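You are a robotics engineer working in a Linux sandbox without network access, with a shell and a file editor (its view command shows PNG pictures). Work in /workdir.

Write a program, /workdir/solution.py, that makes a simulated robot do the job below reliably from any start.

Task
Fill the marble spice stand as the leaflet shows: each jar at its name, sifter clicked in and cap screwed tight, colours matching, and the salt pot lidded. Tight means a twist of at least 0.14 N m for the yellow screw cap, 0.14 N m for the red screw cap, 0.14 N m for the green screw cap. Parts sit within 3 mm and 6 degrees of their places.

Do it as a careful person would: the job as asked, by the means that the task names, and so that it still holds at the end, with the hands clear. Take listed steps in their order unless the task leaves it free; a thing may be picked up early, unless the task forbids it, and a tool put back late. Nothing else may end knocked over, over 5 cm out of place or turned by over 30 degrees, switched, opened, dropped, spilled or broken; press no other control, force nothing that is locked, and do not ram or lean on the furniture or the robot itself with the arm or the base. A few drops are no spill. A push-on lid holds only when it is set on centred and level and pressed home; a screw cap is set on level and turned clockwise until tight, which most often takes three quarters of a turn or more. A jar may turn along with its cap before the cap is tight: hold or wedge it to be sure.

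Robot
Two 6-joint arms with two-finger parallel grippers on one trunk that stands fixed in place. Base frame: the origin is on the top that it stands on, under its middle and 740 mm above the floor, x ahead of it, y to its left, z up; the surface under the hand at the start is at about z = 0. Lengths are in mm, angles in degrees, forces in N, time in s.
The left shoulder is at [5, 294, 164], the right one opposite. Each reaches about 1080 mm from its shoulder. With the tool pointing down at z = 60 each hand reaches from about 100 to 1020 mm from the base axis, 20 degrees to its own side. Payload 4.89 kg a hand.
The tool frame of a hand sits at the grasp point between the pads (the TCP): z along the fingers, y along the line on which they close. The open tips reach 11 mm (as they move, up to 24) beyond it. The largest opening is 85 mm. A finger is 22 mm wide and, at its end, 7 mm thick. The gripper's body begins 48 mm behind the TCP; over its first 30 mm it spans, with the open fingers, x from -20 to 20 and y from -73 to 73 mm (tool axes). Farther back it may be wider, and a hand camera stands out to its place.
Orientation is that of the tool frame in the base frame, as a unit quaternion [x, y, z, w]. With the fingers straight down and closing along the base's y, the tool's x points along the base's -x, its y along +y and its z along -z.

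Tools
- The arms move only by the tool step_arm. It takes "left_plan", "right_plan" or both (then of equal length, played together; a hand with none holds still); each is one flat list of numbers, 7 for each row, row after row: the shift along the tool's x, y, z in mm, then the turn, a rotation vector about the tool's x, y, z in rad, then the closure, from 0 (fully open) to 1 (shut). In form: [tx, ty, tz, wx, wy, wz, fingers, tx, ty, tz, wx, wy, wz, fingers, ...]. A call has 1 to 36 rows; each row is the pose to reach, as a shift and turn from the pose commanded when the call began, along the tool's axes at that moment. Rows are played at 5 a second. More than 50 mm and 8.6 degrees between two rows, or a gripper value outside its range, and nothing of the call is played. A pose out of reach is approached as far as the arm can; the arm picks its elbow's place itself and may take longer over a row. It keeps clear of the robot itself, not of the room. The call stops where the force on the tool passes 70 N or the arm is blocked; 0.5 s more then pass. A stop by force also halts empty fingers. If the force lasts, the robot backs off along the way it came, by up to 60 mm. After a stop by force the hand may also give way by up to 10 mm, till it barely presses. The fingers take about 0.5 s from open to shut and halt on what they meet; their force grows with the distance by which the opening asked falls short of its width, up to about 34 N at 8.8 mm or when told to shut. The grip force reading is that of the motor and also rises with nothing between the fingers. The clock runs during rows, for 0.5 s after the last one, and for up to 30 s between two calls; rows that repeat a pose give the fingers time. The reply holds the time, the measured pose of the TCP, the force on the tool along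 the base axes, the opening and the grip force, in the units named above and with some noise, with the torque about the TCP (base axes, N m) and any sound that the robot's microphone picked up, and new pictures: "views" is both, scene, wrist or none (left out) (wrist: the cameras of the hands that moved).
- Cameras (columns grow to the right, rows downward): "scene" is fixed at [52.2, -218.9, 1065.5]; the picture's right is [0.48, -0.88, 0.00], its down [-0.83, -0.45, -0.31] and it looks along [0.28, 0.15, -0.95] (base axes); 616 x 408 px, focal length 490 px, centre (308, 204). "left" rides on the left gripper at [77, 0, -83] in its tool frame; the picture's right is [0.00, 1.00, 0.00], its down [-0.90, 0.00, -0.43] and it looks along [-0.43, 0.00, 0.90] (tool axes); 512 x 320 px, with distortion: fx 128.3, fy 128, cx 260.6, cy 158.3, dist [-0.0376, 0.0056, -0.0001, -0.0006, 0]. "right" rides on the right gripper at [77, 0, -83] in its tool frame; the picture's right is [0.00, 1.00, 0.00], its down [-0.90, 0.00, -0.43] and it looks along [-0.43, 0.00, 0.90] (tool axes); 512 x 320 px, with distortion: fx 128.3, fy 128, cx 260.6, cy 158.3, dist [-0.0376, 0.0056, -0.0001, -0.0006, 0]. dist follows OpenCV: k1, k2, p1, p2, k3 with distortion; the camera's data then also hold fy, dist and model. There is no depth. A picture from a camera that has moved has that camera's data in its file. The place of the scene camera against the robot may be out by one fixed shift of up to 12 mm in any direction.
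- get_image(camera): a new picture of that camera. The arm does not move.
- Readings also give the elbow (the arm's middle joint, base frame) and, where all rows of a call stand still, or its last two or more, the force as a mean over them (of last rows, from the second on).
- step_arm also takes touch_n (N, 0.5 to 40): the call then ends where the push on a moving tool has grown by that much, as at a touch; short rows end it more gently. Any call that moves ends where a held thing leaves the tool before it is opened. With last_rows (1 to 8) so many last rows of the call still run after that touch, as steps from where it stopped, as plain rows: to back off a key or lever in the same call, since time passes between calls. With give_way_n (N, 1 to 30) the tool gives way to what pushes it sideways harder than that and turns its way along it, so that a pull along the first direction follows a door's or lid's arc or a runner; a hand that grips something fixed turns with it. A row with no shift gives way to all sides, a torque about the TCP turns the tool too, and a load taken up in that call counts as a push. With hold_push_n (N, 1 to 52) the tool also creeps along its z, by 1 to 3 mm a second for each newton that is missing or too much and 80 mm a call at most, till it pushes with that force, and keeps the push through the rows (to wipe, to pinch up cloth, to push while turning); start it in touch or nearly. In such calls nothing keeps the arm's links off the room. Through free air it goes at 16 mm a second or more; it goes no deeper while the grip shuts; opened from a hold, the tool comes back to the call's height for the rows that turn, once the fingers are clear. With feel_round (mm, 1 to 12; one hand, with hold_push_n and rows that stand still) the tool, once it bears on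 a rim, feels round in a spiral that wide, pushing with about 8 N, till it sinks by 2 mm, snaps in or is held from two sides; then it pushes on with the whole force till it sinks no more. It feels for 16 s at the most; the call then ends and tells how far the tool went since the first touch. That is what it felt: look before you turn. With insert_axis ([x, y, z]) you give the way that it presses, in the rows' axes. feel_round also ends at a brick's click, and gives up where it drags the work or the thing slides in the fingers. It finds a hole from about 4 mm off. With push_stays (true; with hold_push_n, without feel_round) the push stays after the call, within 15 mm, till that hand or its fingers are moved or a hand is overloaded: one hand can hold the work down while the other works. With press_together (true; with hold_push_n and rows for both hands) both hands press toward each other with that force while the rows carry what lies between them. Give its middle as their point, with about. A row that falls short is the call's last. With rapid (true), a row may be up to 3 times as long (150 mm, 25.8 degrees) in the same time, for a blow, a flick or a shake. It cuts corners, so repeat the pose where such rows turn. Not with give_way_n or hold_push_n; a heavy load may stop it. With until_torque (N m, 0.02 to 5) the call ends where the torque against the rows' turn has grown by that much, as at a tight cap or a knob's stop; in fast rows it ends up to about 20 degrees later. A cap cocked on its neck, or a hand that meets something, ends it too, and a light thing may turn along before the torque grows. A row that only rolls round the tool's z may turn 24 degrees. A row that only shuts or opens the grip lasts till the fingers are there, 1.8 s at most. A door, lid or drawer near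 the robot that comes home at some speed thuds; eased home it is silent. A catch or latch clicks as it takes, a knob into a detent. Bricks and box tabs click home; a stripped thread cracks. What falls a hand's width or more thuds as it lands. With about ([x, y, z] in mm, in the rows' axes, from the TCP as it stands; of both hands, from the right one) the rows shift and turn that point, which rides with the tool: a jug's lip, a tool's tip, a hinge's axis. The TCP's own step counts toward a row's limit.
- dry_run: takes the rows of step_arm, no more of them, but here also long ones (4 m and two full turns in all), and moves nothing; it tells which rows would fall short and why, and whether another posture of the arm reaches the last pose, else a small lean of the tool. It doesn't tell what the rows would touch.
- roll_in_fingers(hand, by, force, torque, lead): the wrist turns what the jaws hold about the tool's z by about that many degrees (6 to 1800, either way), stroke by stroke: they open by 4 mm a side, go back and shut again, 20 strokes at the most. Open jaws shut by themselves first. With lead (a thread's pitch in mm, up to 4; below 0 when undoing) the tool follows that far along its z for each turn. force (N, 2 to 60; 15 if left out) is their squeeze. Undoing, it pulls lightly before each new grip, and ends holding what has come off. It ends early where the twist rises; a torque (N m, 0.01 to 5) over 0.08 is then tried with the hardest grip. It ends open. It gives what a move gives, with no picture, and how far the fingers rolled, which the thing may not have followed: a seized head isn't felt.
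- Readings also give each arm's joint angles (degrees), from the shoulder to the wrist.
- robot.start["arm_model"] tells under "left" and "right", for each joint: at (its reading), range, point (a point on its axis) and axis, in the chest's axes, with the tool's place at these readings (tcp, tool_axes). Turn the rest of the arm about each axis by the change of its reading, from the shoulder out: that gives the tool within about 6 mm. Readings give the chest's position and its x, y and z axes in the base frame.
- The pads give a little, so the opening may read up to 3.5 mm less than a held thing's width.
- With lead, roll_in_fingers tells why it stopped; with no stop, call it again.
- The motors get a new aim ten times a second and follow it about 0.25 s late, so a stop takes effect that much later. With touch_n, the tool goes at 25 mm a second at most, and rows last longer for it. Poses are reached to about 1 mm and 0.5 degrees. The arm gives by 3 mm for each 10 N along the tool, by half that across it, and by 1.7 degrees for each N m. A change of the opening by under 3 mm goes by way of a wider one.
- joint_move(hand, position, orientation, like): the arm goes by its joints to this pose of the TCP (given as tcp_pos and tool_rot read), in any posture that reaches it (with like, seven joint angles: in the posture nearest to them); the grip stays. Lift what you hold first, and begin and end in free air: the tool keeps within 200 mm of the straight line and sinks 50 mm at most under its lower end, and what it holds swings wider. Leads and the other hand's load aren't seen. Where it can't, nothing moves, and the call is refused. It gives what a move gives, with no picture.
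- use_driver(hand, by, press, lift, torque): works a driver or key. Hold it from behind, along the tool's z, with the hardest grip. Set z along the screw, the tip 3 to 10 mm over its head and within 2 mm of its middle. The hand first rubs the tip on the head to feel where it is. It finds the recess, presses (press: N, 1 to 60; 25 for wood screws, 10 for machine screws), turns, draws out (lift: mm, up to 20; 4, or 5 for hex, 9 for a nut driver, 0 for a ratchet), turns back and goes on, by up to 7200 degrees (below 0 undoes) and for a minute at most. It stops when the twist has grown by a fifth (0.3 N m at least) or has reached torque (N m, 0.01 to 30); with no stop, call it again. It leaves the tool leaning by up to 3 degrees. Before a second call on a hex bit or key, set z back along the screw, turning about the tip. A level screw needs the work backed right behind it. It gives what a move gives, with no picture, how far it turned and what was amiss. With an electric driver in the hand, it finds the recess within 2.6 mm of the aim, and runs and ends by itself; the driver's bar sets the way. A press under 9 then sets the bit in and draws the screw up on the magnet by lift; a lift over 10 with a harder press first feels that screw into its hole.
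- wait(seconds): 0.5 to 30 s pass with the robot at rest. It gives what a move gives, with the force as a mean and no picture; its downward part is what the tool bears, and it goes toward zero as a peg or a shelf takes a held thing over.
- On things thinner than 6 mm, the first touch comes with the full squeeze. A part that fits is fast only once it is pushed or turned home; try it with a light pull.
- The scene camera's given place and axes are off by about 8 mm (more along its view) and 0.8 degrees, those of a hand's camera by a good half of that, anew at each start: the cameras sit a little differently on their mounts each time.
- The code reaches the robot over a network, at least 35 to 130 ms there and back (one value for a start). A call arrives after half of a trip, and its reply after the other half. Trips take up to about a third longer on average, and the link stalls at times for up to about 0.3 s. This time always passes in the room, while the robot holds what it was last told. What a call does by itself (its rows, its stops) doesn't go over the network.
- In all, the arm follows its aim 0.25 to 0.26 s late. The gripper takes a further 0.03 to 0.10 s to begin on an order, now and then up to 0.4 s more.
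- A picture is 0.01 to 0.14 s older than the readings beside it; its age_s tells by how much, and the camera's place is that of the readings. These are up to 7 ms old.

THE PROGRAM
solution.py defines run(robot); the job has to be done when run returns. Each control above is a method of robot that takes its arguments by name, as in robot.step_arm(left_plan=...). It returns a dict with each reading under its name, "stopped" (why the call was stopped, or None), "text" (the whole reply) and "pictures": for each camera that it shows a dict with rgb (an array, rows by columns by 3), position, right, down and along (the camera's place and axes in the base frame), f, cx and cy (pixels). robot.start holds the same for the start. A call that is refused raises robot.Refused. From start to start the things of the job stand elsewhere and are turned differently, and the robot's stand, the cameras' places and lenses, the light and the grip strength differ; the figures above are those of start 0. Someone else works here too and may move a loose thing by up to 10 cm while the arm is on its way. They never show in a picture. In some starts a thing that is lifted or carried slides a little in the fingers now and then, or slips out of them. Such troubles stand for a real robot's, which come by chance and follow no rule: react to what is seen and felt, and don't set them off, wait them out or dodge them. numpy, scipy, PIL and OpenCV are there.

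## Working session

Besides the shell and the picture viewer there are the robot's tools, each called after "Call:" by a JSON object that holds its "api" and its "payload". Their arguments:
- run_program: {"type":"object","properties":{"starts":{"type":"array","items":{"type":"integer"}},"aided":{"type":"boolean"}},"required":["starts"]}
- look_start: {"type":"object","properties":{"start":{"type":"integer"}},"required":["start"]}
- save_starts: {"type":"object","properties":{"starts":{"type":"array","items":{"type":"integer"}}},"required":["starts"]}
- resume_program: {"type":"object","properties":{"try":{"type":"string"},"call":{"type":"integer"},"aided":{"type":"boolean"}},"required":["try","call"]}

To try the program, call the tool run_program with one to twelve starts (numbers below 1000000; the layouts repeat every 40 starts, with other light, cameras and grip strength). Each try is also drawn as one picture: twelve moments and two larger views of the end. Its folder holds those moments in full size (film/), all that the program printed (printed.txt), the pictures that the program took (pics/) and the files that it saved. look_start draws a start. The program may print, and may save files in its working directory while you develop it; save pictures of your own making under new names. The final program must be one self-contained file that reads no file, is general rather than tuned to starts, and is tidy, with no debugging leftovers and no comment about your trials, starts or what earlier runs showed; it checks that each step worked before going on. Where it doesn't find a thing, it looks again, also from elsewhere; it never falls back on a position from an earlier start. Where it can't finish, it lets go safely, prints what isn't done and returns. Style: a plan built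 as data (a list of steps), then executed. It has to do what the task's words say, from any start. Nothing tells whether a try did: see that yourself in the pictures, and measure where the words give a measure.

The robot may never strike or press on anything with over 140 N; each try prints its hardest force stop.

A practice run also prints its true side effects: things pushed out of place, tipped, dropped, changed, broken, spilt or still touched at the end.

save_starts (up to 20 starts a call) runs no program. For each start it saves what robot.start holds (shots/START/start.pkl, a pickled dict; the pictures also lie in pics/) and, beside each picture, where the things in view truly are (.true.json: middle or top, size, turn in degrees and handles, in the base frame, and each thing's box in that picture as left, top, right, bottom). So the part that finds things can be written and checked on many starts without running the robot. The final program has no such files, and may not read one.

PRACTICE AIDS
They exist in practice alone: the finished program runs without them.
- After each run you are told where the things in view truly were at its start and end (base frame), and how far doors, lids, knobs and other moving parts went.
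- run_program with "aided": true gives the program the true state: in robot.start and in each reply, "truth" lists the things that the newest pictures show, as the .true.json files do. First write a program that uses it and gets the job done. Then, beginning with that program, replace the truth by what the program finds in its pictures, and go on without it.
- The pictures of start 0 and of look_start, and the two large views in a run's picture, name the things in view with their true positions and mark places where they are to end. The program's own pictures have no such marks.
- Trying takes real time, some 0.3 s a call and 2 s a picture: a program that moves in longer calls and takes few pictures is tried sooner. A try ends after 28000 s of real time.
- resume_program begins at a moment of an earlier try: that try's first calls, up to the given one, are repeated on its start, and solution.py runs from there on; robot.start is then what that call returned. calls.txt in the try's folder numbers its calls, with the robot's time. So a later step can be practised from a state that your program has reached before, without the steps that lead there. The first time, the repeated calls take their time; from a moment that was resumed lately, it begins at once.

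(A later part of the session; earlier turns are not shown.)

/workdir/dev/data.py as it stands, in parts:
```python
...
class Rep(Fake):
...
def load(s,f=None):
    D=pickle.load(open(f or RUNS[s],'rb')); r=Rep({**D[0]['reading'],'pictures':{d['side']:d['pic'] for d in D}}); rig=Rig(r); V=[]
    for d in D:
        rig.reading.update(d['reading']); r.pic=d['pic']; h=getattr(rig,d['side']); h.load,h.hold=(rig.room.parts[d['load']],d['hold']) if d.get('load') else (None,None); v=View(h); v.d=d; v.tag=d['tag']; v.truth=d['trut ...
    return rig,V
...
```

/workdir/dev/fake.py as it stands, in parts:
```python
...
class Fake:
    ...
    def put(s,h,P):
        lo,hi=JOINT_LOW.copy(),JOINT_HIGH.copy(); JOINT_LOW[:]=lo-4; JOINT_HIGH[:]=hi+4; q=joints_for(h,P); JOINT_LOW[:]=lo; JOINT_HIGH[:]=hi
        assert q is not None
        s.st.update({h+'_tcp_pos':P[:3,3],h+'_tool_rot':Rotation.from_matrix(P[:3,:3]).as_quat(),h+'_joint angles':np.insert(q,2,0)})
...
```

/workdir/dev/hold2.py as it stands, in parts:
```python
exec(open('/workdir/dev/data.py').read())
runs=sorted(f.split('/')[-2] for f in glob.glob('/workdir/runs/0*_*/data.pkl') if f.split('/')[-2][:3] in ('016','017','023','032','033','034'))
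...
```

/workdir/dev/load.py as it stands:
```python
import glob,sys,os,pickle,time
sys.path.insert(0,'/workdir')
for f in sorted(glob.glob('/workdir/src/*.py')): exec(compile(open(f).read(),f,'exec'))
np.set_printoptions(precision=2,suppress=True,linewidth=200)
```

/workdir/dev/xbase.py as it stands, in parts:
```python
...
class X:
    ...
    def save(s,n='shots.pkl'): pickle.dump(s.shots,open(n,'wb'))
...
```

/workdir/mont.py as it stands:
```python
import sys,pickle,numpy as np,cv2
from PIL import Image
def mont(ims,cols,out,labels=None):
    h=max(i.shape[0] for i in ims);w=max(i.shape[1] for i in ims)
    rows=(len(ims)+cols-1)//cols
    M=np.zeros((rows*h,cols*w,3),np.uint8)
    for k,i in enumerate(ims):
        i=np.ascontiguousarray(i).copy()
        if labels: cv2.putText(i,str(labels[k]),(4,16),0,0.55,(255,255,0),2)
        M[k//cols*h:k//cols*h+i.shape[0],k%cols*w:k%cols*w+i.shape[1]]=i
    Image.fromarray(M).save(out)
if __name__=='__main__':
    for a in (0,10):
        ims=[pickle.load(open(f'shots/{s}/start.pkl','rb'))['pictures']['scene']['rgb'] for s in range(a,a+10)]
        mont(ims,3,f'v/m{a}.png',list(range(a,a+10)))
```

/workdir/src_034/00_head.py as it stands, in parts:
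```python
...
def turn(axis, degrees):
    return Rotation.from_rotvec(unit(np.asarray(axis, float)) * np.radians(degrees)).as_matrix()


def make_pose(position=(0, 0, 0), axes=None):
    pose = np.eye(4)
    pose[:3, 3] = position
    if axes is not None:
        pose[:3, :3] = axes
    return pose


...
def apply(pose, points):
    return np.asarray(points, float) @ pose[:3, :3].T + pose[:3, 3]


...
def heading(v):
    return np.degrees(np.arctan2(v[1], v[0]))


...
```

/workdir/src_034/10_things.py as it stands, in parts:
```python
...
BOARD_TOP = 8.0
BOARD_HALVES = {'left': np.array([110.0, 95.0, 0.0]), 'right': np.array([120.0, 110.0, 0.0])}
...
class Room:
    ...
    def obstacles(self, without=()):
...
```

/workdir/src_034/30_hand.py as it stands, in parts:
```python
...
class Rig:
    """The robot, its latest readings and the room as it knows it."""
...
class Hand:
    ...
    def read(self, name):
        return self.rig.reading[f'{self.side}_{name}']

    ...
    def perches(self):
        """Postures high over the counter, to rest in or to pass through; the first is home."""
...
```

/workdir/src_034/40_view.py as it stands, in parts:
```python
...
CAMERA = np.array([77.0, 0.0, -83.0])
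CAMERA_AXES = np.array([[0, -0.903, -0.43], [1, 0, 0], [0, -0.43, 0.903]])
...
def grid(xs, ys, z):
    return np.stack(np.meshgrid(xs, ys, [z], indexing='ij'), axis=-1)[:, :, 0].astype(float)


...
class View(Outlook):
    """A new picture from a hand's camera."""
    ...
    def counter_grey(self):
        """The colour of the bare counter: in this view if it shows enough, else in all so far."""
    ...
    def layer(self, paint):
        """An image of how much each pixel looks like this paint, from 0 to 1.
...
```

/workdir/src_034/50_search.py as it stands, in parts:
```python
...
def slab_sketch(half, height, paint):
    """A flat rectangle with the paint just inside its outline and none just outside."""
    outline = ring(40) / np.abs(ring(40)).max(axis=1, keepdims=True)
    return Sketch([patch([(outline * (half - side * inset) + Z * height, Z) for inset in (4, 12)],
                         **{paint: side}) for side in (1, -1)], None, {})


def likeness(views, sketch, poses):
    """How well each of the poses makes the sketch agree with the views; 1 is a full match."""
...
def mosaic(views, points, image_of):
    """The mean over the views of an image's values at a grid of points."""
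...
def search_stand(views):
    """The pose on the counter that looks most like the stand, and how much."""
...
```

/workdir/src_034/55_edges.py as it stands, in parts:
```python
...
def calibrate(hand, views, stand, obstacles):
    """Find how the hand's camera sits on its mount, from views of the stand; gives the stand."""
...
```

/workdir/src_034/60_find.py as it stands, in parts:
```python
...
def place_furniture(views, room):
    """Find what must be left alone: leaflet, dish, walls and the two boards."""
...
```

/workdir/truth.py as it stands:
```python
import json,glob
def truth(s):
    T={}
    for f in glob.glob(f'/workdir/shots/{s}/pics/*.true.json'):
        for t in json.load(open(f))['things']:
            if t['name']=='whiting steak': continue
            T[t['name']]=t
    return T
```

Call:
{"api": "run_program", "payload": {"starts": [400,401,402,403,404,405,406,407,408,409,410,411], "aided": false}}

```text
start 400: the program ran to its end; ended at 995 s after 536 calls; force stops 0; side effects: none; picture: runs/035_start400/film.png
truly, at the start (base frame, mm): marble spice stand middle [336.0, -65.0, 20.0], turned -90.0 degrees; square turmeric jar middle [223.0, 187.0, 52.0], turned 41.0 degrees; square paprika jar middle [407.0, 250.0, 52.0], turned -96.0 degrees; square parsley jar middle [351.0, 338.0, 44.0], turned 156.0 degrees; salt pot middle [423.0, 104.0, 32.0], turned -140.0 degrees; salt pot lid middle [471.0, -383.0, 22.0], turned 53.0 degrees; yellow sifter middle [189.0, -426.0, 5.0], turned -175.0 degrees; yellow screw cap middle [393.0, -456.0, 18.0], turned 105.0 degrees; red sifter middle [304.0, -458.0, 13.0], turned 103.0 degrees; red screw cap middle [365.0, -303.0, 18.0], turned 111.0 degrees; green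 sifter middle [246.0, -289.0, 13.0], turned 142.0 degrees; green screw cap middle [365.0, -372.0, 18.0], turned 103.0 degrees; spice stand leaflet middle [634.0, -94.0, 133.0], turned -90.0 degrees; grey cap board middle [365.0, -372.0, 4.0], turned -77.0 degrees; beige jar board middle [331.0, 210.0, 4.0], turned -85.0 degrees; whiting steak middle [592.0, 359.0, 17.0], turned -84.0 degrees
truly, at the end (base frame, mm): marble spice stand middle [336.0, -65.0, 20.0], turned -90.0 degrees; square turmeric jar middle [335.0, 48.0, 58.0], turned 0.0 degrees; square paprika jar middle [336.0, -27.0, 58.0], turned 180.0 degrees; square parsley jar middle [336.0, -102.0, 58.0], turned 88.0 degrees; salt pot middle [336.0, -176.0, 42.0], turned -93.0 degrees; salt pot lid middle [336.0, -176.0, 75.0], turned 155.0 degrees; yellow screw cap middle [335.0, 48.0, 100.0], turned -15.0 degrees; red screw cap middle [336.0, -27.0, 100.0], turned -31.0 degrees; green screw cap middle [336.0, -102.0, 100.0], turned 113.0 degrees; grey cap board middle [365.0, -372.0, 4.0], turned -77.0 degrees; whiting steak middle [592.0, 423.0, 17.0], turned 95.0 degrees; whiting steak middle [592.0, 359.0, 17.0], turned -84.0 degrees; whiting steak middle [591.0, 483.0, 17.0], turned -102.0 degrees; whiting dish middle [620.0, 422.0, 6.0], turned -90.0 degrees; whiting steak middle [647.0, 421.0, 17.0], turned -98.0 degrees; whiting steak middle [648.0, 361.0, 17.0], turned 98.0 degrees
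yellow sifter: the yellow sifter is not where it was
salt pot lid: the salt pot lid is not centred
The spice stand is filled.

start 401: the program ran to its end; ended at 842 s after 453 calls; force stops 0; side effects: none; picture: runs/035_start401/film.png
truly, at the start (base frame, mm): marble spice stand middle [339.0, 33.0, 20.0], turned 45.0 degrees; square turmeric jar middle [266.0, 243.0, 52.0], turned -73.0 degrees; square paprika jar middle [433.0, 356.0, 52.0], turned 149.0 degrees; square parsley jar middle [189.0, 351.0, 44.0], turned -151.0 degrees; salt pot middle [401.0, 287.0, 36.0], turned 95.0 degrees; salt pot lid middle [465.0, -222.0, 14.0], turned 94.0 degrees; yellow sifter middle [187.0, -294.0, 10.0], turned 121.0 degrees; yellow screw cap middle [382.0, -375.0, 18.0], turned 125.0 degrees; red sifter middle [246.0, -340.0, 13.0], turned 36.0 degrees; red screw cap middle [348.0, -156.0, 18.0], turned 40.0 degrees; green sifter middle [214.0, -192.0, 13.0], turned -75.0 degrees; green screw cap middle [334.0, -290.0, 18.0], turned -42.0 degrees; spice stand leaflet middle [603.0, 35.0, 133.0], turned -90.0 degrees; beige jar board middle [356.0, 294.0, 4.0], turned -91.0 degrees; grey cap board middle [320.0, -262.0, 4.0], turned -98.0 degrees; whiting steak middle [592.0, 459.0, 17.0], turned -84.0 degrees
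truly, at the end (base frame, mm): marble spice stand middle [339.0, 33.0, 20.0], turned 45.0 degrees; square turmeric jar middle [259.0, -46.0, 58.0], turned -47.0 degrees; square paprika jar middle [313.0, 6.0, 58.0], turned -46.0 degrees; square parsley jar middle [366.0, 59.0, 58.0], turned -137.0 degrees; salt pot middle [418.0, 112.0, 42.0], turned 135.0 degrees; salt pot lid middle [418.0, 112.0, 75.0], turned 127.0 degrees; yellow screw cap middle [259.0, -46.0, 100.0], turned -8.0 degrees; red screw cap middle [313.0, 6.0, 100.0], turned -124.0 degrees; green screw cap middle [366.0, 59.0, 100.0], turned 172.0 degrees; whiting steak middle [592.0, 459.0, 17.0], turned -84.0 degrees; beige jar board middle [356.0, 294.0, 4.0], turned -91.0 degrees; whiting steak middle [592.0, 523.0, 17.0], turned 95.0 degrees; whiting steak middle [648.0, 461.0, 17.0], turned 98.0 degrees; grey cap board middle [320.0, -262.0, 4.0], turned -98.0 degrees; whiting steak middle [591.0, 583.0, 17.0], turned -102.0 degrees; whiting dish middle [620.0, 522.0, 6.0], turned -90.0 degrees
The spice stand is filled.

start 402: the program ran to its end; ended at 1002 s after 552 calls; force stops 0; side effects: none; picture: runs/035_start402/film.png
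truly, at the start (base frame, mm): marble spice stand middle [352.0, 121.0, 20.0], turned -94.0 degrees; square paprika jar middle [415.0, 552.0, 47.0], turned -32.0 degrees; salt pot middle [419.0, 347.0, 36.0], turned 116.0 degrees; salt pot lid middle [433.0, -219.0, 22.0], turned -42.0 degrees; yellow sifter middle [161.0, -198.0, 5.0], turned -57.0 degrees; yellow screw cap middle [249.0, -299.0, 14.0], turned -102.0 degrees; red sifter middle [123.0, -313.0, 5.0], turned 65.0 degrees; red screw cap middle [328.0, -92.0, 18.0], turned -104.0 degrees; green sifter middle [157.0, -95.0, 5.0], turned -123.0 degrees; green screw cap middle [331.0, -174.0, 18.0], turned -123.0 degrees; spice stand leaflet middle [601.0, 152.0, 133.0], turned -92.0 degrees; whiting steak middle [592.0, 559.0, 17.0], turned -84.0 degrees; whiting steak middle [648.0, 561.0, 17.0], turned 98.0 degrees; whiting steak middle [592.0, 623.0, 17.0], turned 95.0 degrees; whiting steak middle [647.0, 621.0, 17.0], turned -98.0 degrees; whiting dish middle [620.0, 622.0, 6.0], turned -90.0 degrees
truly, at the end (base frame, mm): marble spice stand middle [352.0, 121.0, 20.0], turned -94.0 degrees; square turmeric jar middle [361.0, 233.0, 58.0], turned 85.0 degrees; square paprika jar middle [355.0, 159.0, 58.0], turned 175.0 degrees; square parsley jar middle [349.0, 84.0, 58.0], turned 87.0 degrees; salt pot middle [345.0, 9.0, 42.0], turned 58.0 degrees; salt pot lid middle [345.0, 9.0, 75.0], turned -9.0 degrees; yellow screw cap middle [361.0, 233.0, 100.0], turned 82.0 degrees; red screw cap middle [355.0, 159.0, 100.0], turned 77.0 degrees; green screw cap middle [349.0, 84.0, 100.0], turned 78.0 degrees; beige jar board middle [332.0, 429.0, 4.0], turned -93.0 degrees; spice stand leaflet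 middle [601.0, 152.0, 133.0], turned -92.0 degrees; grey cap board middle [340.0, -173.0, 4.0], turned -90.0 degrees; whiting dish middle [620.0, 622.0, 6.0], turned -90.0 degrees
yellow sifter: the yellow sifter is not where it was
The spice stand is filled.

start 403: the program ran to its end; ended at 627 s after 411 calls; force stops 0; side effects: none; picture: runs/035_start403/film.png
truly, at the start (base frame, mm): marble spice stand middle [287.0, -32.0, 20.0], turned 10.0 degrees; square turmeric jar middle [229.0, 153.0, 52.0], turned 82.0 degrees; square paprika jar middle [408.0, 329.0, 44.0], turned 179.0 degrees; salt pot middle [476.0, 188.0, 28.0], turned -101.0 degrees; salt pot lid middle [472.0, -373.0, 22.0], turned 101.0 degrees; yellow sifter middle [284.0, -364.0, 13.0], turned 62.0 degrees; yellow screw cap middle [354.0, -454.0, 18.0], turned 89.0 degrees; red screw cap middle [389.0, -299.0, 18.0], turned 45.0 degrees; green screw cap middle [364.0, -377.0, 18.0], turned 0.0 degrees; spice stand leaflet middle [623.0, -92.0, 133.0], turned -93.0 degrees; whiting steak middle [648.0, 361.0, 17.0], turned 98.0 degrees; whiting steak middle [592.0, 359.0, 17.0], turned -84.0 degrees; whiting steak middle [647.0, 421.0, 17.0], turned -98.0 degrees; whiting steak middle [592.0, 423.0, 17.0], turned 95.0 degrees; whiting dish middle [620.0, 422.0, 6.0], turned -90.0 degrees; grey cap board middle [356.0, -384.0, 4.0], turned -91.0 degrees
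truly, at the end (base frame, mm): marble spice stand middle [287.0, -32.0, 20.0], turned 10.0 degrees; square turmeric jar middle [175.0, -51.0, 58.0], turned 100.0 degrees; square paprika jar middle [249.0, -38.0, 58.0], turned -170.0 degrees; square parsley jar middle [323.0, -27.0, 58.0], turned 10.0 degrees; salt pot middle [476.0, 188.0, 28.0], turned -101.0 degrees; salt pot lid middle [472.0, -373.0, 22.0], turned 101.0 degrees; yellow sifter middle [418.0, -182.0, 5.0], turned 72.0 degrees; yellow screw cap middle [354.0, -454.0, 18.0], turned 89.0 degrees; red sifter middle [249.0, -38.0, 100.0], turned 117.0 degrees; red screw cap middle [389.0, -299.0, 18.0], turned 45.0 degrees; green sifter middle [299.0, -201.0, 5.0], turned 17.0 degrees; green screw cap middle [364.0, -377.0, 18.0], turned 0.0 degrees; grey cap board middle [356.0, -384.0, 4.0], turned -91.0 degrees; whiting steak middle [592.0, 423.0, 17.0], turned 95.0 degrees; whiting steak middle [592.0, 359.0, 17.0], turned -84.0 degrees; whiting steak middle [591.0, 483.0, 17.0], turned -102.0 degrees
green sifter: the green sifter is out of reach
green sifter: the green sifter is out of reach
green sifter: the green sifter is out of reach
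red sifter: something stands on the spot that seemed free
yellow sifter: the yellow sifter is out of reach
yellow sifter: the yellow sifter is out of reach
yellow sifter: the yellow sifter is out of reach
green sifter: the green sifter is out of reach
green sifter: the green sifter is out of reach
green sifter: the green sifter is out of reach
yellow sifter: the yellow sifter is out of reach
yellow sifter: the yellow sifter is out of reach
yellow sifter: the yellow sifter is out of reach
the later steps cannot be taken
Not done: yellow sifter, green sifter, yellow cap, red cap, green cap, salt pot, salt pot lid

start 404: the program ran to its end; ended at 808 s after 444 calls; force stops 0; side effects: none; picture: runs/035_start404/film.png
truly, at the start (base frame, mm): marble spice stand middle [348.0, 19.0, 20.0], turned -77.0 degrees; square turmeric jar middle [232.0, 99.0, 44.0], turned 13.0 degrees; square paprika jar middle [409.0, 292.0, 52.0], turned 72.0 degrees; square parsley jar middle [200.0, 371.0, 47.0], turned 60.0 degrees; salt pot middle [350.0, 229.0, 36.0], turned 167.0 degrees; salt pot lid middle [456.0, -252.0, 22.0], turned 79.0 degrees; yellow sifter middle [182.0, -328.0, 5.0], turned -76.0 degrees; yellow screw cap middle [401.0, -395.0, 18.0], turned 32.0 degrees; red sifter middle [240.0, -395.0, 13.0], turned 137.0 degrees; red screw cap middle [311.0, -204.0, 18.0], turned -96.0 degrees; green sifter middle [182.0, -190.0, 5.0], turned -158.0 degrees; green screw cap middle [341.0, -284.0, 18.0], turned 4.0 degrees; spice stand leaflet middle [605.0, 51.0, 133.0], turned -85.0 degrees; beige jar board middle [334.0, 314.0, 4.0], turned -100.0 degrees; whiting steak middle [592.0, 459.0, 17.0], turned -84.0 degrees; whiting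 steak middle [648.0, 461.0, 17.0], turned 98.0 degrees
truly, at the end (base frame, mm): marble spice stand middle [348.0, 19.0, 20.0], turned -77.0 degrees; square turmeric jar middle [322.0, 129.0, 58.0], turned 14.0 degrees; square paprika jar middle [339.0, 56.0, 58.0], turned 14.0 degrees; square parsley jar middle [357.0, -17.0, 58.0], turned 11.0 degrees; salt pot middle [373.0, -89.0, 42.0], turned 156.0 degrees; salt pot lid middle [373.0, -90.0, 75.0], turned 120.0 degrees; yellow screw cap middle [322.0, 129.0, 100.0], turned -98.0 degrees; red screw cap middle [339.0, 56.0, 100.0], turned 100.0 degrees; green screw cap middle [357.0, -17.0, 100.0], turned -151.0 degrees; whiting steak middle [592.0, 459.0, 17.0], turned -84.0 degrees; beige jar board middle [334.0, 314.0, 4.0], turned -100.0 degrees; whiting steak middle [592.0, 523.0, 17.0], turned 95.0 degrees; grey cap board middle [349.0, -286.0, 4.0], turned -89.0 degrees; whiting steak middle [648.0, 461.0, 17.0], turned 98.0 degrees; whiting steak middle [591.0, 583.0, 17.0], turned -102.0 degrees; whiting dish middle [620.0, 522.0, 6.0], turned -90.0 degrees
The spice stand is filled.

start 405: the program ran to its end; ended at 903 s after 497 calls; force stops 0; side effects: none; picture: runs/035_start405/film.png
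truly, at the start (base frame, mm): marble spice stand middle [340.0, -78.0, 20.0], turned -90.0 degrees; square turmeric jar middle [275.0, 148.0, 52.0], turned -74.0 degrees; square paprika jar middle [406.0, 268.0, 52.0], turned 32.0 degrees; square parsley jar middle [227.0, 318.0, 52.0], turned -163.0 degrees; salt pot middle [453.0, 47.0, 28.0], turned -16.0 degrees; salt pot lid middle [459.0, -413.0, 18.0], turned -52.0 degrees; yellow sifter middle [189.0, -384.0, 6.0], turned -49.0 degrees; yellow screw cap middle [310.0, -466.0, 18.0], turned 57.0 degrees; red sifter middle [210.0, -480.0, 13.0], turned -132.0 degrees; red screw cap middle [299.0, -285.0, 18.0], turned 14.0 degrees; green sifter middle [219.0, -308.0, 13.0], turned -144.0 degrees; green screw cap middle [337.0, -347.0, 18.0], turned 16.0 degrees; spice stand leaflet middle [630.0, -88.0, 133.0], turned -91.0 degrees; checked tea towel middle [146.0, -938.0, 2.0]; whiting steak middle [592.0, 359.0, 17.0], turned -84.0 degrees; whiting steak middle [648.0, 362.0, 17.0], turned 98.0 degrees
truly, at the end (base frame, mm): marble spice stand middle [340.0, -78.0, 20.0], turned -90.0 degrees; square turmeric jar middle [340.0, 35.0, 58.0], turned -91.0 degrees; square paprika jar middle [340.0, -40.0, 58.0], turned 0.0 degrees; square parsley jar middle [340.0, -115.0, 58.0], turned 179.0 degrees; salt pot middle [340.0, -189.0, 42.0], turned -28.0 degrees; salt pot lid middle [341.0, -190.0, 75.0], turned 58.0 degrees; yellow screw cap middle [340.0, 35.0, 100.0], turned -47.0 degrees; red screw cap middle [340.0, -40.0, 100.0], turned -176.0 degrees; green screw cap middle [340.0, -115.0, 100.0], turned -127.0 degrees; grey cap board middle [325.0, -378.0, 4.0], turned -87.0 degrees; whiting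 steak middle [592.0, 424.0, 17.0], turned 95.0 degrees; whiting steak middle [592.0, 359.0, 17.0], turned -84.0 degrees; whiting steak middle [591.0, 483.0, 17.0], turned -102.0 degrees; whiting dish middle [620.0, 422.0, 6.0], turned -90.0 degrees; whiting steak middle [647.0, 421.0, 17.0], turned -98.0 degrees; whiting steak middle [648.0, 362.0, 17.0], turned 98.0 degrees
The spice stand is filled.

start 406: the program ran to its end; ended at 943 s after 517 calls; force stops 0; side effects: none; picture: runs/035_start406/film.png
truly, at the start (base frame, mm): marble spice stand middle [341.0, 41.0, 20.0], turned 11.0 degrees; square turmeric jar middle [143.0, 240.0, 22.0], turned -9.0 degrees; square paprika jar middle [407.0, 288.0, 52.0], turned -135.0 degrees; square parsley jar middle [223.0, 303.0, 52.0], turned -1.0 degrees; salt pot middle [363.0, 191.0, 33.0], turned -57.0 degrees; salt pot lid middle [410.0, -218.0, 22.0], turned -155.0 degrees; yellow screw cap middle [340.0, -343.0, 18.0], turned 90.0 degrees; red sifter middle [246.0, -389.0, 11.0], turned 53.0 degrees; red screw cap middle [430.0, -117.0, 10.0], turned 169.0 degrees; green sifter middle [259.0, -159.0, 12.0], turned 156.0 degrees; green screw cap middle [340.0, -273.0, 18.0], turned 90.0 degrees; spice stand leaflet middle [626.0, 26.0, 133.0], turned -89.0 degrees; whiting steak middle [648.0, 461.0, 17.0], turned 98.0 degrees; whiting steak middle [592.0, 459.0, 17.0], turned -84.0 degrees; whiting steak middle [647.0, 521.0, 17.0], turned -98.0 degrees; whiting steak middle [592.0, 523.0, 17.0], turned 95.0 degrees
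truly, at the end (base frame, mm): marble spice stand middle [341.0, 41.0, 20.0], turned 11.0 degrees; square turmeric jar middle [232.0, 20.0, 58.0], turned -169.0 degrees; square paprika jar middle [305.0, 34.0, 58.0], turned -79.0 degrees; square parsley jar middle [378.0, 48.0, 58.0], turned 11.0 degrees; salt pot middle [452.0, 63.0, 42.0], turned -11.0 degrees; salt pot lid middle [452.0, 63.0, 75.0], turned -128.0 degrees; yellow screw cap middle [232.0, 20.0, 100.0], turned -68.0 degrees; red screw cap middle [305.0, 34.0, 100.0], turned 10.0 degrees; green screw cap middle [378.0, 48.0, 100.0], turned -68.0 degrees; whiting steak middle [592.0, 459.0, 17.0], turned -84.0 degrees; whiting steak middle [592.0, 523.0, 17.0], turned 95.0 degrees; beige jar board middle [323.0, 295.0, 4.0], turned -83.0 degrees; grey cap board middle [340.0, -273.0, 4.0], turned -90.0 degrees; whiting steak middle [648.0, 461.0, 17.0], turned 98.0 degrees; whiting steak middle [591.0, 583.0, 17.0], turned -102.0 degrees; whiting dish middle [620.0, 522.0, 6.0], turned -90.0 degrees
The spice stand is filled.

start 407: the program ran to its end; ended at 732 s after 366 calls; force stops 0; side effects: none; picture: runs/035_start407/film.png
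truly, at the start (base frame, mm): marble spice stand middle [212.0, 156.0, 20.0], turned -26.0 degrees; square turmeric jar middle [294.0, 339.0, 52.0], turned -131.0 degrees; square paprika jar middle [530.0, 394.0, 44.0], turned 145.0 degrees; square parsley jar middle [335.0, 465.0, 52.0], turned -85.0 degrees; salt pot middle [454.0, 194.0, 28.0], turned -29.0 degrees; salt pot lid middle [429.0, -140.0, 22.0], turned 115.0 degrees; yellow sifter middle [192.0, -188.0, 5.0], turned -175.0 degrees; yellow screw cap middle [405.0, -274.0, 18.0], turned -135.0 degrees; red sifter middle [267.0, -274.0, 13.0], turned -146.0 degrees; red screw cap middle [343.0, -78.0, 18.0], turned -83.0 degrees; green sifter middle [268.0, -10.0, 5.0], turned 161.0 degrees; green screw cap middle [363.0, -196.0, 18.0], turned 79.0 degrees; spice stand leaflet middle [614.0, 104.0, 133.0], turned -95.0 degrees; whiting steak middle [592.0, 559.0, 17.0], turned -84.0 degrees; whiting steak middle [648.0, 561.0, 17.0], turned 98.0 degrees; whiting steak middle [592.0, 623.0, 17.0], turned 95.0 degrees
truly, at the end (base frame, mm): marble spice stand middle [212.0, 156.0, 20.0], turned -26.0 degrees; square turmeric jar middle [111.0, 206.0, 58.0], turned 152.0 degrees; square paprika jar middle [178.0, 173.0, 58.0], turned 151.0 degrees; square parsley jar middle [245.0, 140.0, 58.0], turned -116.0 degrees; salt pot middle [312.0, 106.0, 42.0], turned -60.0 degrees; salt pot lid middle [313.0, 107.0, 75.0], turned -175.0 degrees; yellow screw cap middle [111.0, 206.0, 100.0], turned 104.0 degrees; red screw cap middle [178.0, 173.0, 100.0], turned 119.0 degrees; green screw cap middle [245.0, 140.0, 100.0], turned -63.0 degrees; grey cap board middle [353.0, -171.0, 4.0], turned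 -87.0 degrees
The spice stand is filled.

start 408: the program ran to its end; ended at 908 s after 513 calls; force stops 0; side effects: none; picture: runs/035_start408/film.png
truly, at the start (base frame, mm): marble spice stand middle [300.0, -7.0, 20.0], turned 6.0 degrees; square turmeric jar middle [227.0, 264.0, 52.0], turned -135.0 degrees; square paprika jar middle [486.0, 330.0, 44.0], turned 88.0 degrees; square parsley jar middle [279.0, 403.0, 52.0], turned 31.0 degrees; salt pot middle [350.0, 286.0, 36.0], turned 168.0 degrees; salt pot lid middle [362.0, -216.0, 22.0], turned -106.0 degrees; yellow sifter middle [155.0, -239.0, 10.0], turned -60.0 degrees; yellow screw cap middle [257.0, -426.0, 10.0], turned -28.0 degrees; red sifter middle [12.0, -302.0, 5.0], turned -171.0 degrees; red screw cap middle [282.0, -205.0, 18.0], turned 95.0 degrees; green sifter middle [201.0, -164.0, 10.0], turned -22.0 degrees; green screw cap middle [270.0, -269.0, 18.0], turned -72.0 degrees; spice stand leaflet middle [581.0, 42.0, 133.0], turned -90.0 degrees; grey cap board middle [289.0, -275.0, 4.0], turned -85.0 degrees; beige jar board middle [320.0, 305.0, 4.0], turned -106.0 degrees; whiting steak middle [542.0, 459.0, 17.0], turned -84.0 degrees
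truly, at the end (base frame, mm): marble spice stand middle [299.0, -7.0, 20.0], turned 6.0 degrees; square turmeric jar middle [188.0, -19.0, 58.0], turned -174.0 degrees; square paprika jar middle [262.0, -11.0, 58.0], turned 97.0 degrees; square parsley jar middle [337.0, -3.0, 58.0], turned 5.0 degrees; salt pot middle [411.0, 4.0, 42.0], turned 100.0 degrees; salt pot lid middle [412.0, 5.0, 75.0], turned -91.0 degrees; yellow screw cap middle [188.0, -19.0, 100.0], turned -110.0 degrees; red screw cap middle [262.0, -11.0, 100.0], turned -61.0 degrees; green screw cap middle [337.0, -3.0, 100.0], turned 108.0 degrees; whiting steak middle [542.0, 459.0, 17.0], turned -84.0 degrees; whiting steak middle [542.0, 523.0, 17.0], turned 95.0 degrees; whiting steak middle [598.0, 461.0, 17.0], turned 98.0 degrees; beige jar board middle [320.0, 305.0, 4.0], turned -106.0 degrees; whiting steak middle [597.0, 521.0, 17.0], turned -98.0 degrees; whiting dish middle [570.0, 522.0, 6.0], turned -90.0 degrees; whiting steak middle [541.0, 583.0, 17.0], turned -102.0 degrees
salt pot: the salt pot is not where it was
The spice stand is filled.

start 409: the program ran to its end; ended at 858 s after 455 calls; force stops 0; side effects: none; picture: runs/035_start409/film.png
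truly, at the start (base frame, mm): marble spice stand middle [356.0, -26.0, 20.0], turned -93.0 degrees; square turmeric jar middle [262.0, 21.0, 44.0], turned 148.0 degrees; square paprika jar middle [419.0, 219.0, 52.0], turned 17.0 degrees; square parsley jar middle [303.0, 291.0, 52.0], turned 25.0 degrees; salt pot middle [452.0, 119.0, 28.0], turned 28.0 degrees; salt pot lid middle [510.0, -312.0, 14.0], turned -139.0 degrees; yellow sifter middle [255.0, -313.0, 13.0], turned -53.0 degrees; yellow screw cap middle [423.0, -408.0, 18.0], turned 55.0 degrees; red sifter middle [231.0, -377.0, 13.0], turned -122.0 degrees; red screw cap middle [376.0, -252.0, 18.0], turned 72.0 degrees; green sifter middle [262.0, -253.0, 13.0], turned 90.0 degrees; green screw cap middle [327.0, -353.0, 18.0], turned -101.0 degrees; spice stand leaflet middle [613.0, -28.0, 133.0], turned -86.0 degrees; beige jar board middle [344.0, 270.0, 4.0], turned -92.0 degrees; grey cap board middle [340.0, -323.0, 4.0], turned -90.0 degrees; whiting steak middle [592.0, 409.0, 17.0], turned -84.0 degrees
truly, at the end (base frame, mm): marble spice stand middle [356.0, -26.0, 20.0], turned -93.0 degrees; square turmeric jar middle [362.0, 87.0, 58.0], turned 86.0 degrees; square paprika jar middle [358.0, 12.0, 58.0], turned -4.0 degrees; square parsley jar middle [353.0, -63.0, 58.0], turned -4.0 degrees; salt pot middle [349.0, -138.0, 42.0], turned -16.0 degrees; salt pot lid middle [349.0, -138.0, 75.0], turned -105.0 degrees; yellow screw cap middle [362.0, 87.0, 100.0], turned -72.0 degrees; red screw cap middle [358.0, 12.0, 100.0], turned -77.0 degrees; green screw cap middle [353.0, -63.0, 100.0], turned 115.0 degrees; whiting steak middle [592.0, 409.0, 17.0], turned -84.0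 degrees; whiting steak middle [592.0, 474.0, 17.0], turned 95.0 degrees; grey cap board middle [340.0, -323.0, 4.0], turned -90.0 degrees; whiting steak middle [591.0, 533.0, 17.0], turned -102.0 degrees; beige jar board middle [344.0, 270.0, 4.0], turned -92.0 degrees; whiting dish middle [620.0, 472.0, 6.0], turned -90.0 degrees; whiting steak middle [648.0, 412.0, 17.0], turned 98.0 degrees
The spice stand is filled.

start 410: the program ran to its end; ended at 950 s after 523 calls; force stops 0; side effects: none; picture: runs/035_start410/film.png
truly, at the start (base frame, mm): marble spice stand middle [365.0, 72.0, 20.0], turned -101.0 degrees; square turmeric jar middle [296.0, 302.0, 52.0], turned -76.0 degrees; square paprika jar middle [563.0, 394.0, 44.0], turned 16.0 degrees; square parsley jar middle [247.0, 413.0, 52.0], turned -143.0 degrees; salt pot middle [411.0, 297.0, 36.0], turned -36.0 degrees; salt pot lid middle [557.0, -241.0, 14.0], turned 68.0 degrees; yellow sifter middle [273.0, -252.0, 13.0], turned -73.0 degrees; yellow screw cap middle [420.0, -338.0, 18.0], turned 22.0 degrees; red sifter middle [234.0, -358.0, 9.0], turned -107.0 degrees; red screw cap middle [332.0, -164.0, 18.0], turned 92.0 degrees; green sifter middle [240.0, -151.0, 13.0], turned 165.0 degrees; green screw cap middle [403.0, -236.0, 18.0], turned -5.0 degrees; spice stand leaflet middle [603.0, 69.0, 133.0], turned -85.0 degrees; whiting steak middle [592.0, 509.0, 17.0], turned -84.0 degrees; whiting steak middle [648.0, 511.0, 17.0], turned 98.0 degrees; beige jar board middle [315.0, 352.0, 4.0], turned -86.0 degrees
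truly, at the end (base frame, mm): marble spice stand middle [365.0, 72.0, 20.0], turned -100.0 degrees; square turmeric jar middle [385.0, 183.0, 58.0], turned -100.0 degrees; square paprika jar middle [372.0, 109.0, 58.0], turned -101.0 degrees; square parsley jar middle [358.0, 35.0, 58.0], turned -101.0 degrees; salt pot middle [344.0, -37.0, 42.0], turned -84.0 degrees; salt pot lid middle [344.0, -38.0, 75.0], turned 153.0 degrees; yellow screw cap middle [385.0, 183.0, 100.0], turned -106.0 degrees; red screw cap middle [372.0, 109.0, 100.0], turned -81.0 degrees; green screw cap middle [358.0, 35.0, 100.0], turned -160.0 degrees; beige jar board middle [315.0, 352.0, 4.0], turned -86.0 degrees; whiting steak middle [592.0, 509.0, 17.0], turned -84.0 degrees; grey cap board middle [334.0, -234.0, 4.0], turned -88.0 degrees; whiting dish middle [620.0, 572.0, 6.0], turned -90.0 degrees; spice stand leaflet middle [603.0, 69.0, 133.0], turned -85.0 degrees
red sifter: the red sifter is not where it was
salt pot lid: the salt pot lid is not centred
The spice stand is filled.

start 411: the program ran to its end; ended at 874 s after 456 calls; force stops 0; side effects: none; picture: runs/035_start411/film.png
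truly, at the start (base frame, mm): marble spice stand middle [281.0, 75.0, 20.0], turned -85.0 degrees; square turmeric jar middle [242.0, 295.0, 52.0], turned 174.0 degrees; square paprika jar middle [457.0, 369.0, 44.0], turned -123.0 degrees; square parsley jar middle [285.0, 355.0, 52.0], turned 160.0 degrees; salt pot middle [393.0, 239.0, 33.0], turned -41.0 degrees; salt pot lid middle [448.0, -191.0, 14.0], turned -86.0 degrees; yellow sifter middle [219.0, -270.0, 13.0], turned 109.0 degrees; yellow screw cap middle [320.0, -338.0, 16.0], turned 62.0 degrees; red sifter middle [156.0, -310.0, 12.0], turned -5.0 degrees; red screw cap middle [315.0, -146.0, 18.0], turned -151.0 degrees; green sifter middle [104.0, -163.0, 5.0], turned 18.0 degrees; green screw cap middle [291.0, -226.0, 18.0], turned 107.0 degrees; spice stand leaflet middle [577.0, 63.0, 133.0], turned -89.0 degrees; whiting steak middle [542.0, 509.0, 17.0], turned -84.0 degrees; whiting steak middle [598.0, 511.0, 17.0], turned 98.0 degrees; whiting steak middle [597.0, 571.0, 17.0], turned -98.0 degrees
truly, at the end (base frame, mm): marble spice stand middle [281.0, 75.0, 20.0], turned -85.0 degrees; square turmeric jar middle [272.0, 187.0, 58.0], turned -175.0 degrees; square paprika jar middle [278.0, 113.0, 58.0], turned -176.0 degrees; square parsley jar middle [284.0, 37.0, 58.0], turned 94.0 degrees; salt pot middle [291.0, -36.0, 42.0], turned -40.0 degrees; salt pot lid middle [290.0, -36.0, 75.0], turned -56.0 degrees; yellow screw cap middle [272.0, 187.0, 100.0], turned -149.0 degrees; red screw cap middle [278.0, 113.0, 100.0], turned 43.0 degrees; green screw cap middle [284.0, 37.0, 100.0], turned -45.0 degrees; whiting steak middle [542.0, 509.0, 17.0], turned -84.0 degrees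; beige jar board middle [312.0, 363.0, 4.0], turned -100.0 degrees; whiting steak middle [598.0, 511.0, 17.0], turned 98.0 degrees; whiting steak middle [542.0, 573.0, 17.0], turned 95.0 degrees; whiting steak middle [597.0, 571.0, 17.0], turned -98.0 degrees; whiting dish middle [570.0, 572.0, 6.0], turned -90.0 degrees; whiting steak middle [541.0, 633.0, 17.0], turned -102.0 degrees
The spice stand is filled.
```

View /workdir/runs/035_start403/film.png

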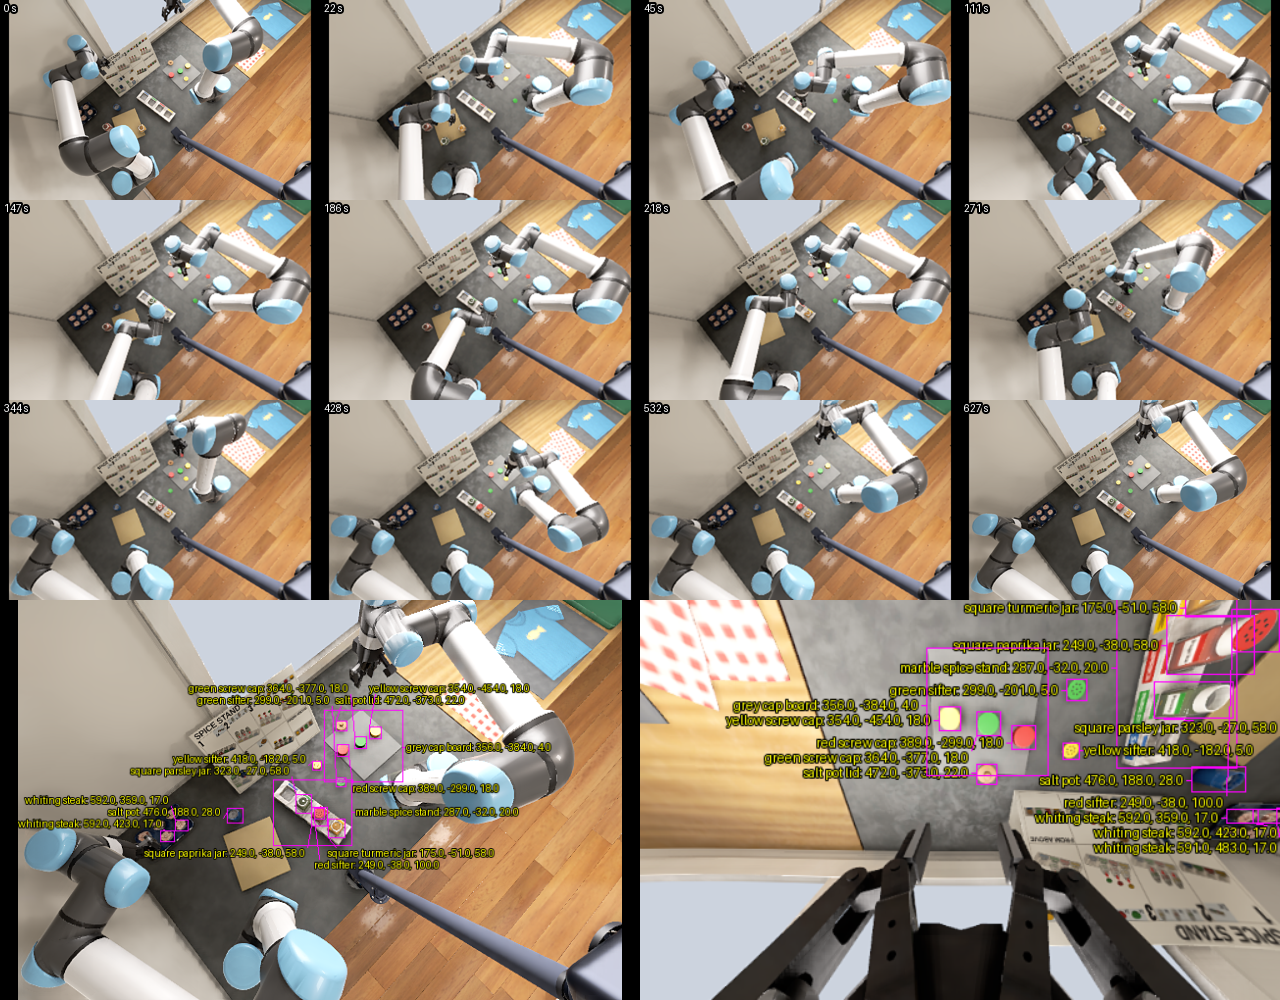

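```bash
cd /workdir; cp -r src src_035; ls runs/035_start403; ls runs/035_start403/pics | head -8; ls runs/035_start403/pics | wc -l; head -30 runs/035_start403/calls.txt | cut -c1-200; cat runs/035_start403/pics/$(ls runs/035_start403/pics | grep json | sed -n 6p)
```

```text
calls.txt
film
film.png
pics
printed.txt
solution.py
000_left.json
000_left.png
000_right.json
000_right.png
000_scene.json
000_scene.png
007_left.json
007_left.png
284
1 1.1 s step_arm
2 3.3 s step_arm
3 4.2 s step_arm
4 6.0 s step_arm
5 7.6 s step_arm
6 7.7 s get_image
7 9.1 s step_arm
8 9.1 s get_image
9 11.0 s step_arm
10 11.0 s get_image
11 13.3 s step_arm
12 13.3 s get_image
13 16.2 s step_arm
14 16.3 s get_image
15 17.7 s step_arm
16 17.8 s get_image
17 19.6 s step_arm
18 19.6 s get_image
19 21.9 s step_arm
20 21.9 s get_image
21 27.1 s step_arm
22 30.1 s step_arm
23 30.1 s get_image
24 32.7 s step_arm
25 32.8 s get_image
26 35.6 s step_arm
27 35.7 s get_image
28 39.2 s step_arm
29 41.8 s step_arm
30 41.9 s get_image
{"position": [313.5, 131.7, 341.9], "right": [0.1676, 0.9859, -0.0034], "down": [0.9723, -0.1659, -0.1644], "along": [-0.1627, 0.0242, -0.9864], "f": 128.3, "cx": 260.6, "cy": 158.3, "fy": 128.0, "dist": [-0.0376, 0.0056, -0.0001, -0.0006, 0], "model": "radial", "age_s": 0.044}
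```

```bash
cd /workdir; cat dev/fake.py | head -60; cat dev/boards.py; ls runs/035_start403/pics | grep png | head -40 | tr '\n' ' '
```

```text
from truth import truth
NAMES={'turmeric jar':'square turmeric jar','paprika jar':'square paprika jar','parsley jar':'square parsley jar','yellow cap':'yellow screw cap','red cap':'red screw cap','green cap':'green screw cap'}
def room_from_truth(room,T):
    if 'marble spice stand' in T:
        t=T['marble spice stand']; room.stand=make_pose((*t['centre'][:2],0),turn(Z,t['yaw']))
    if 'spice stand leaflet' in T:
        t=T['spice stand leaflet']; R=turn(Z,t['yaw']+90); room.leaflet=make_pose(np.array([*t['centre'][:2],0])-96*R[:,0],R)
    for n,p in room.parts.items():
        t=T.get(NAMES.get(n,n))
        if t:
            R=turn(Z,t['yaw'])@turn(Y,t['tilt']); p.pose=make_pose(np.array(t['centre'])-R[:,2]*p.height/2,R)
class Fake:
    """kinematic stand-in for the robot"""
    class Refused(Exception): pass
    def __init__(s,st): s.start=st; s.st=dict(st); s.t=0; s.n=0
    def pose(s,h): return make_pose(s.st[h+'_tcp_pos'],Rotation.from_quat(s.st[h+'_tool_rot']).as_matrix())
    def put(s,h,P):
        lo,hi=JOINT_LOW.copy(),JOINT_HIGH.copy(); JOINT_LOW[:]=lo-4; JOINT_HIGH[:]=hi+4; q=joints_for(h,P); JOINT_LOW[:]=lo; JOINT_HIGH[:]=hi
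        assert q is not None
        s.st.update({h+'_tcp_pos':P[:3,3],h+'_tool_rot':Rotation.from_matrix(P[:3,:3]).as_quat(),h+'_joint angles':np.insert(q,2,0)})
    def step_arm(s,**k):
        for h in('left','right'):
            if h+'_plan' in k:
                R=np.array(k[h+'_plan']).reshape(-1,7); assert len(R)<=36
                P=[s.pose(h)]+[s.pose(h)@small_pose(np.r_[r[:3],np.degrees(r[3:6])]) for r in R]
                for a,b in zip(P,P[1:]):
                    d=difference(a,b); assert np.linalg.norm(d[:3])<50 and np.linalg.norm(d[3:])<8.6,d
                s.put(h,P[-1]); s.st[h+'_grip_width']=85*(1-R[-1,6]); s.t+=len(R)*.2+.6
        return {**s.st,'stopped':None}
    def get_image(s,camera):
        s.n+=1; p=dict(s.start['pictures'][camera]); R=s.pose(camera)[:3,:3]
        p.update(right=R@[0,1,0],down=R@[-.903,0,-.4297],along=R@[-.4297,0,.903]); return {**s.st,'pictures':{camera:p}}
import pickle,glob,sys
import numpy as np
for f in sorted(sum((glob.glob(f'runs/{p}/data.pkl') for p in sys.argv[1:]),[])):
    D=pickle.load(open(f,'rb')); last={}
    for i,d in enumerate(D):
        for n in ('grey cap board','beige jar board','marble spice stand','spice stand leaflet','whiting dish'):
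            t=d['truth'].get(n)
            if t:
                c=np.array([*t['centre'][:2],t['yaw']])
                if n in last and np.abs(c-last[n]).max()>1.5: print(f[5:-9],i,d['call'],d.get('part'),d['tag'],n,c-last[n])
                last[n]=c
000_left.png 000_right.png 000_scene.png 007_left.png 009_left.png 011_left.png 014_left.png 017_right.png 019_right.png 021_right.png 024_right.png 028_left.png 031_left.png 033_left.png 037_right.png 040_right.png 042_right.png 045_left.png 047_left.png 049_left.png 052_right.png 054_right.png 056_right.png 059_left.png 061_left.png 063_left.png 068_left.png 076_left.png 079_left.png 088_left.png 090_left.png 093_left.png 095_left.png 100_left.png 113_left.png 116_left.png 128_left.png 130_left.png 133_left.png 135_left.png 
```

```bash
cd /workdir; cat > dev/pics.py <<'E'
exec(open('/workdir/dev/data.py').read())
import json
from PIL import Image
def from_pics(run,limit=None):
    """views rebuilt from the pictures of a plain run (other arm unknown, put at home)"""
    F=sorted(f for f in glob.glob(f'/workdir/runs/{run}/pics/*.png') if 'scene' not in f and '/000_' not in f)[:limit]
    def pic(f):
        p=json.load(open(f[:-3]+'json')); p={k:np.array(v) if isinstance(v,list) else v for k,v in p.items()}; p['rgb']=np.array(Image.open(f).convert('RGB')); return p
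    st=pickle.load(open('/workdir/shots/0/start.pkl','rb')); st['pictures']={s:pic(f'/workdir/runs/{run}/pics/000_{s}.png') for s in('left','right')}
    r=Rep(st); rig=Rig(r); V=[]
    for h in rig.hands: r.put(h.side,next(h.perches()).tool)
    for f in F:
        p=pic(f); side=f.split('_')[-1][:-4]; h=getattr(rig,side)
        R=Rotation.from_matrix(np.c_[p['right'],p['down'],p['along']]@np.linalg.inv(CAMERA_AXES)).as_matrix()
        r.put(side,make_pose(p['position']-R@CAMERA,R)); rig.reading.update(r.st); r.pic=p
        v=View(h); v.name=f.split('/')[-1]; V.append(v)
    return rig,V
def cal(rig,V):
    room=rig.room; room.stand,_=search_stand(V[:8]); ob=room.obstacles(['stand'])
    for h in rig.hands: room.stand=calibrate(h,[v for v in V[:14] if v.side==h.side],room.stand,ob)
def top(V,z=BOARD_TOP,f=None):
    P=grid(range(680,-20,-2),range(700,-700,-2),z)
    if f: return mosaic(V,P,f)
    return np.dstack([mosaic(V,P,lambda v:v.rgb[...,c]/v.counter_grey()[c]*90) for c in range(3)]).clip(0,255).astype(np.uint8)
def outline(im,pose,half,c):
    Q=apply(pose,[(a*half[0],b*half[1],0) for a,b in((1,1),(1,-1),(-1,-1),(-1,1))])
    cv2.polylines(im,[np.c_[(700-Q[:,1])/2,(680-Q[:,0])/2].astype(np.int32)],True,c,1)
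E
cat > /tmp/b1.py <<'E'
exec(open('/workdir/dev/pics.py').read())
rig,V=from_pics('035_start403',20); cal(rig,V); room=rig.room
place_furniture(V,room)
im=top(V).copy()
for s,p in room.boards.items(): print(s,p[:2,3],heading(p[:3,0])); outline(im,p,BOARD_HALVES[s],(255,0,255))
sk=slab_sketch(BOARD_HALVES['right'],BOARD_TOP,'light')
print(likeness(V,sk,np.array([room.boards['right'],make_pose((356,-384,0),turn(Z,-1))])))
L=top(V,f=lambda v:v.layer('light')); L=np.repeat((128+L*300).clip(0,255).astype(np.uint8)[...,None],3,2)
Image.fromarray(np.vstack([im,L])).resize((1050,1050)).save('v/b1.png')
E
python3 /tmp/b1.py
```

```text
left [316.58 217.59] -19.252061835202397
right [ 358.27 -388.49] -1.5208651945060807
[0.13 0.1 ]
```

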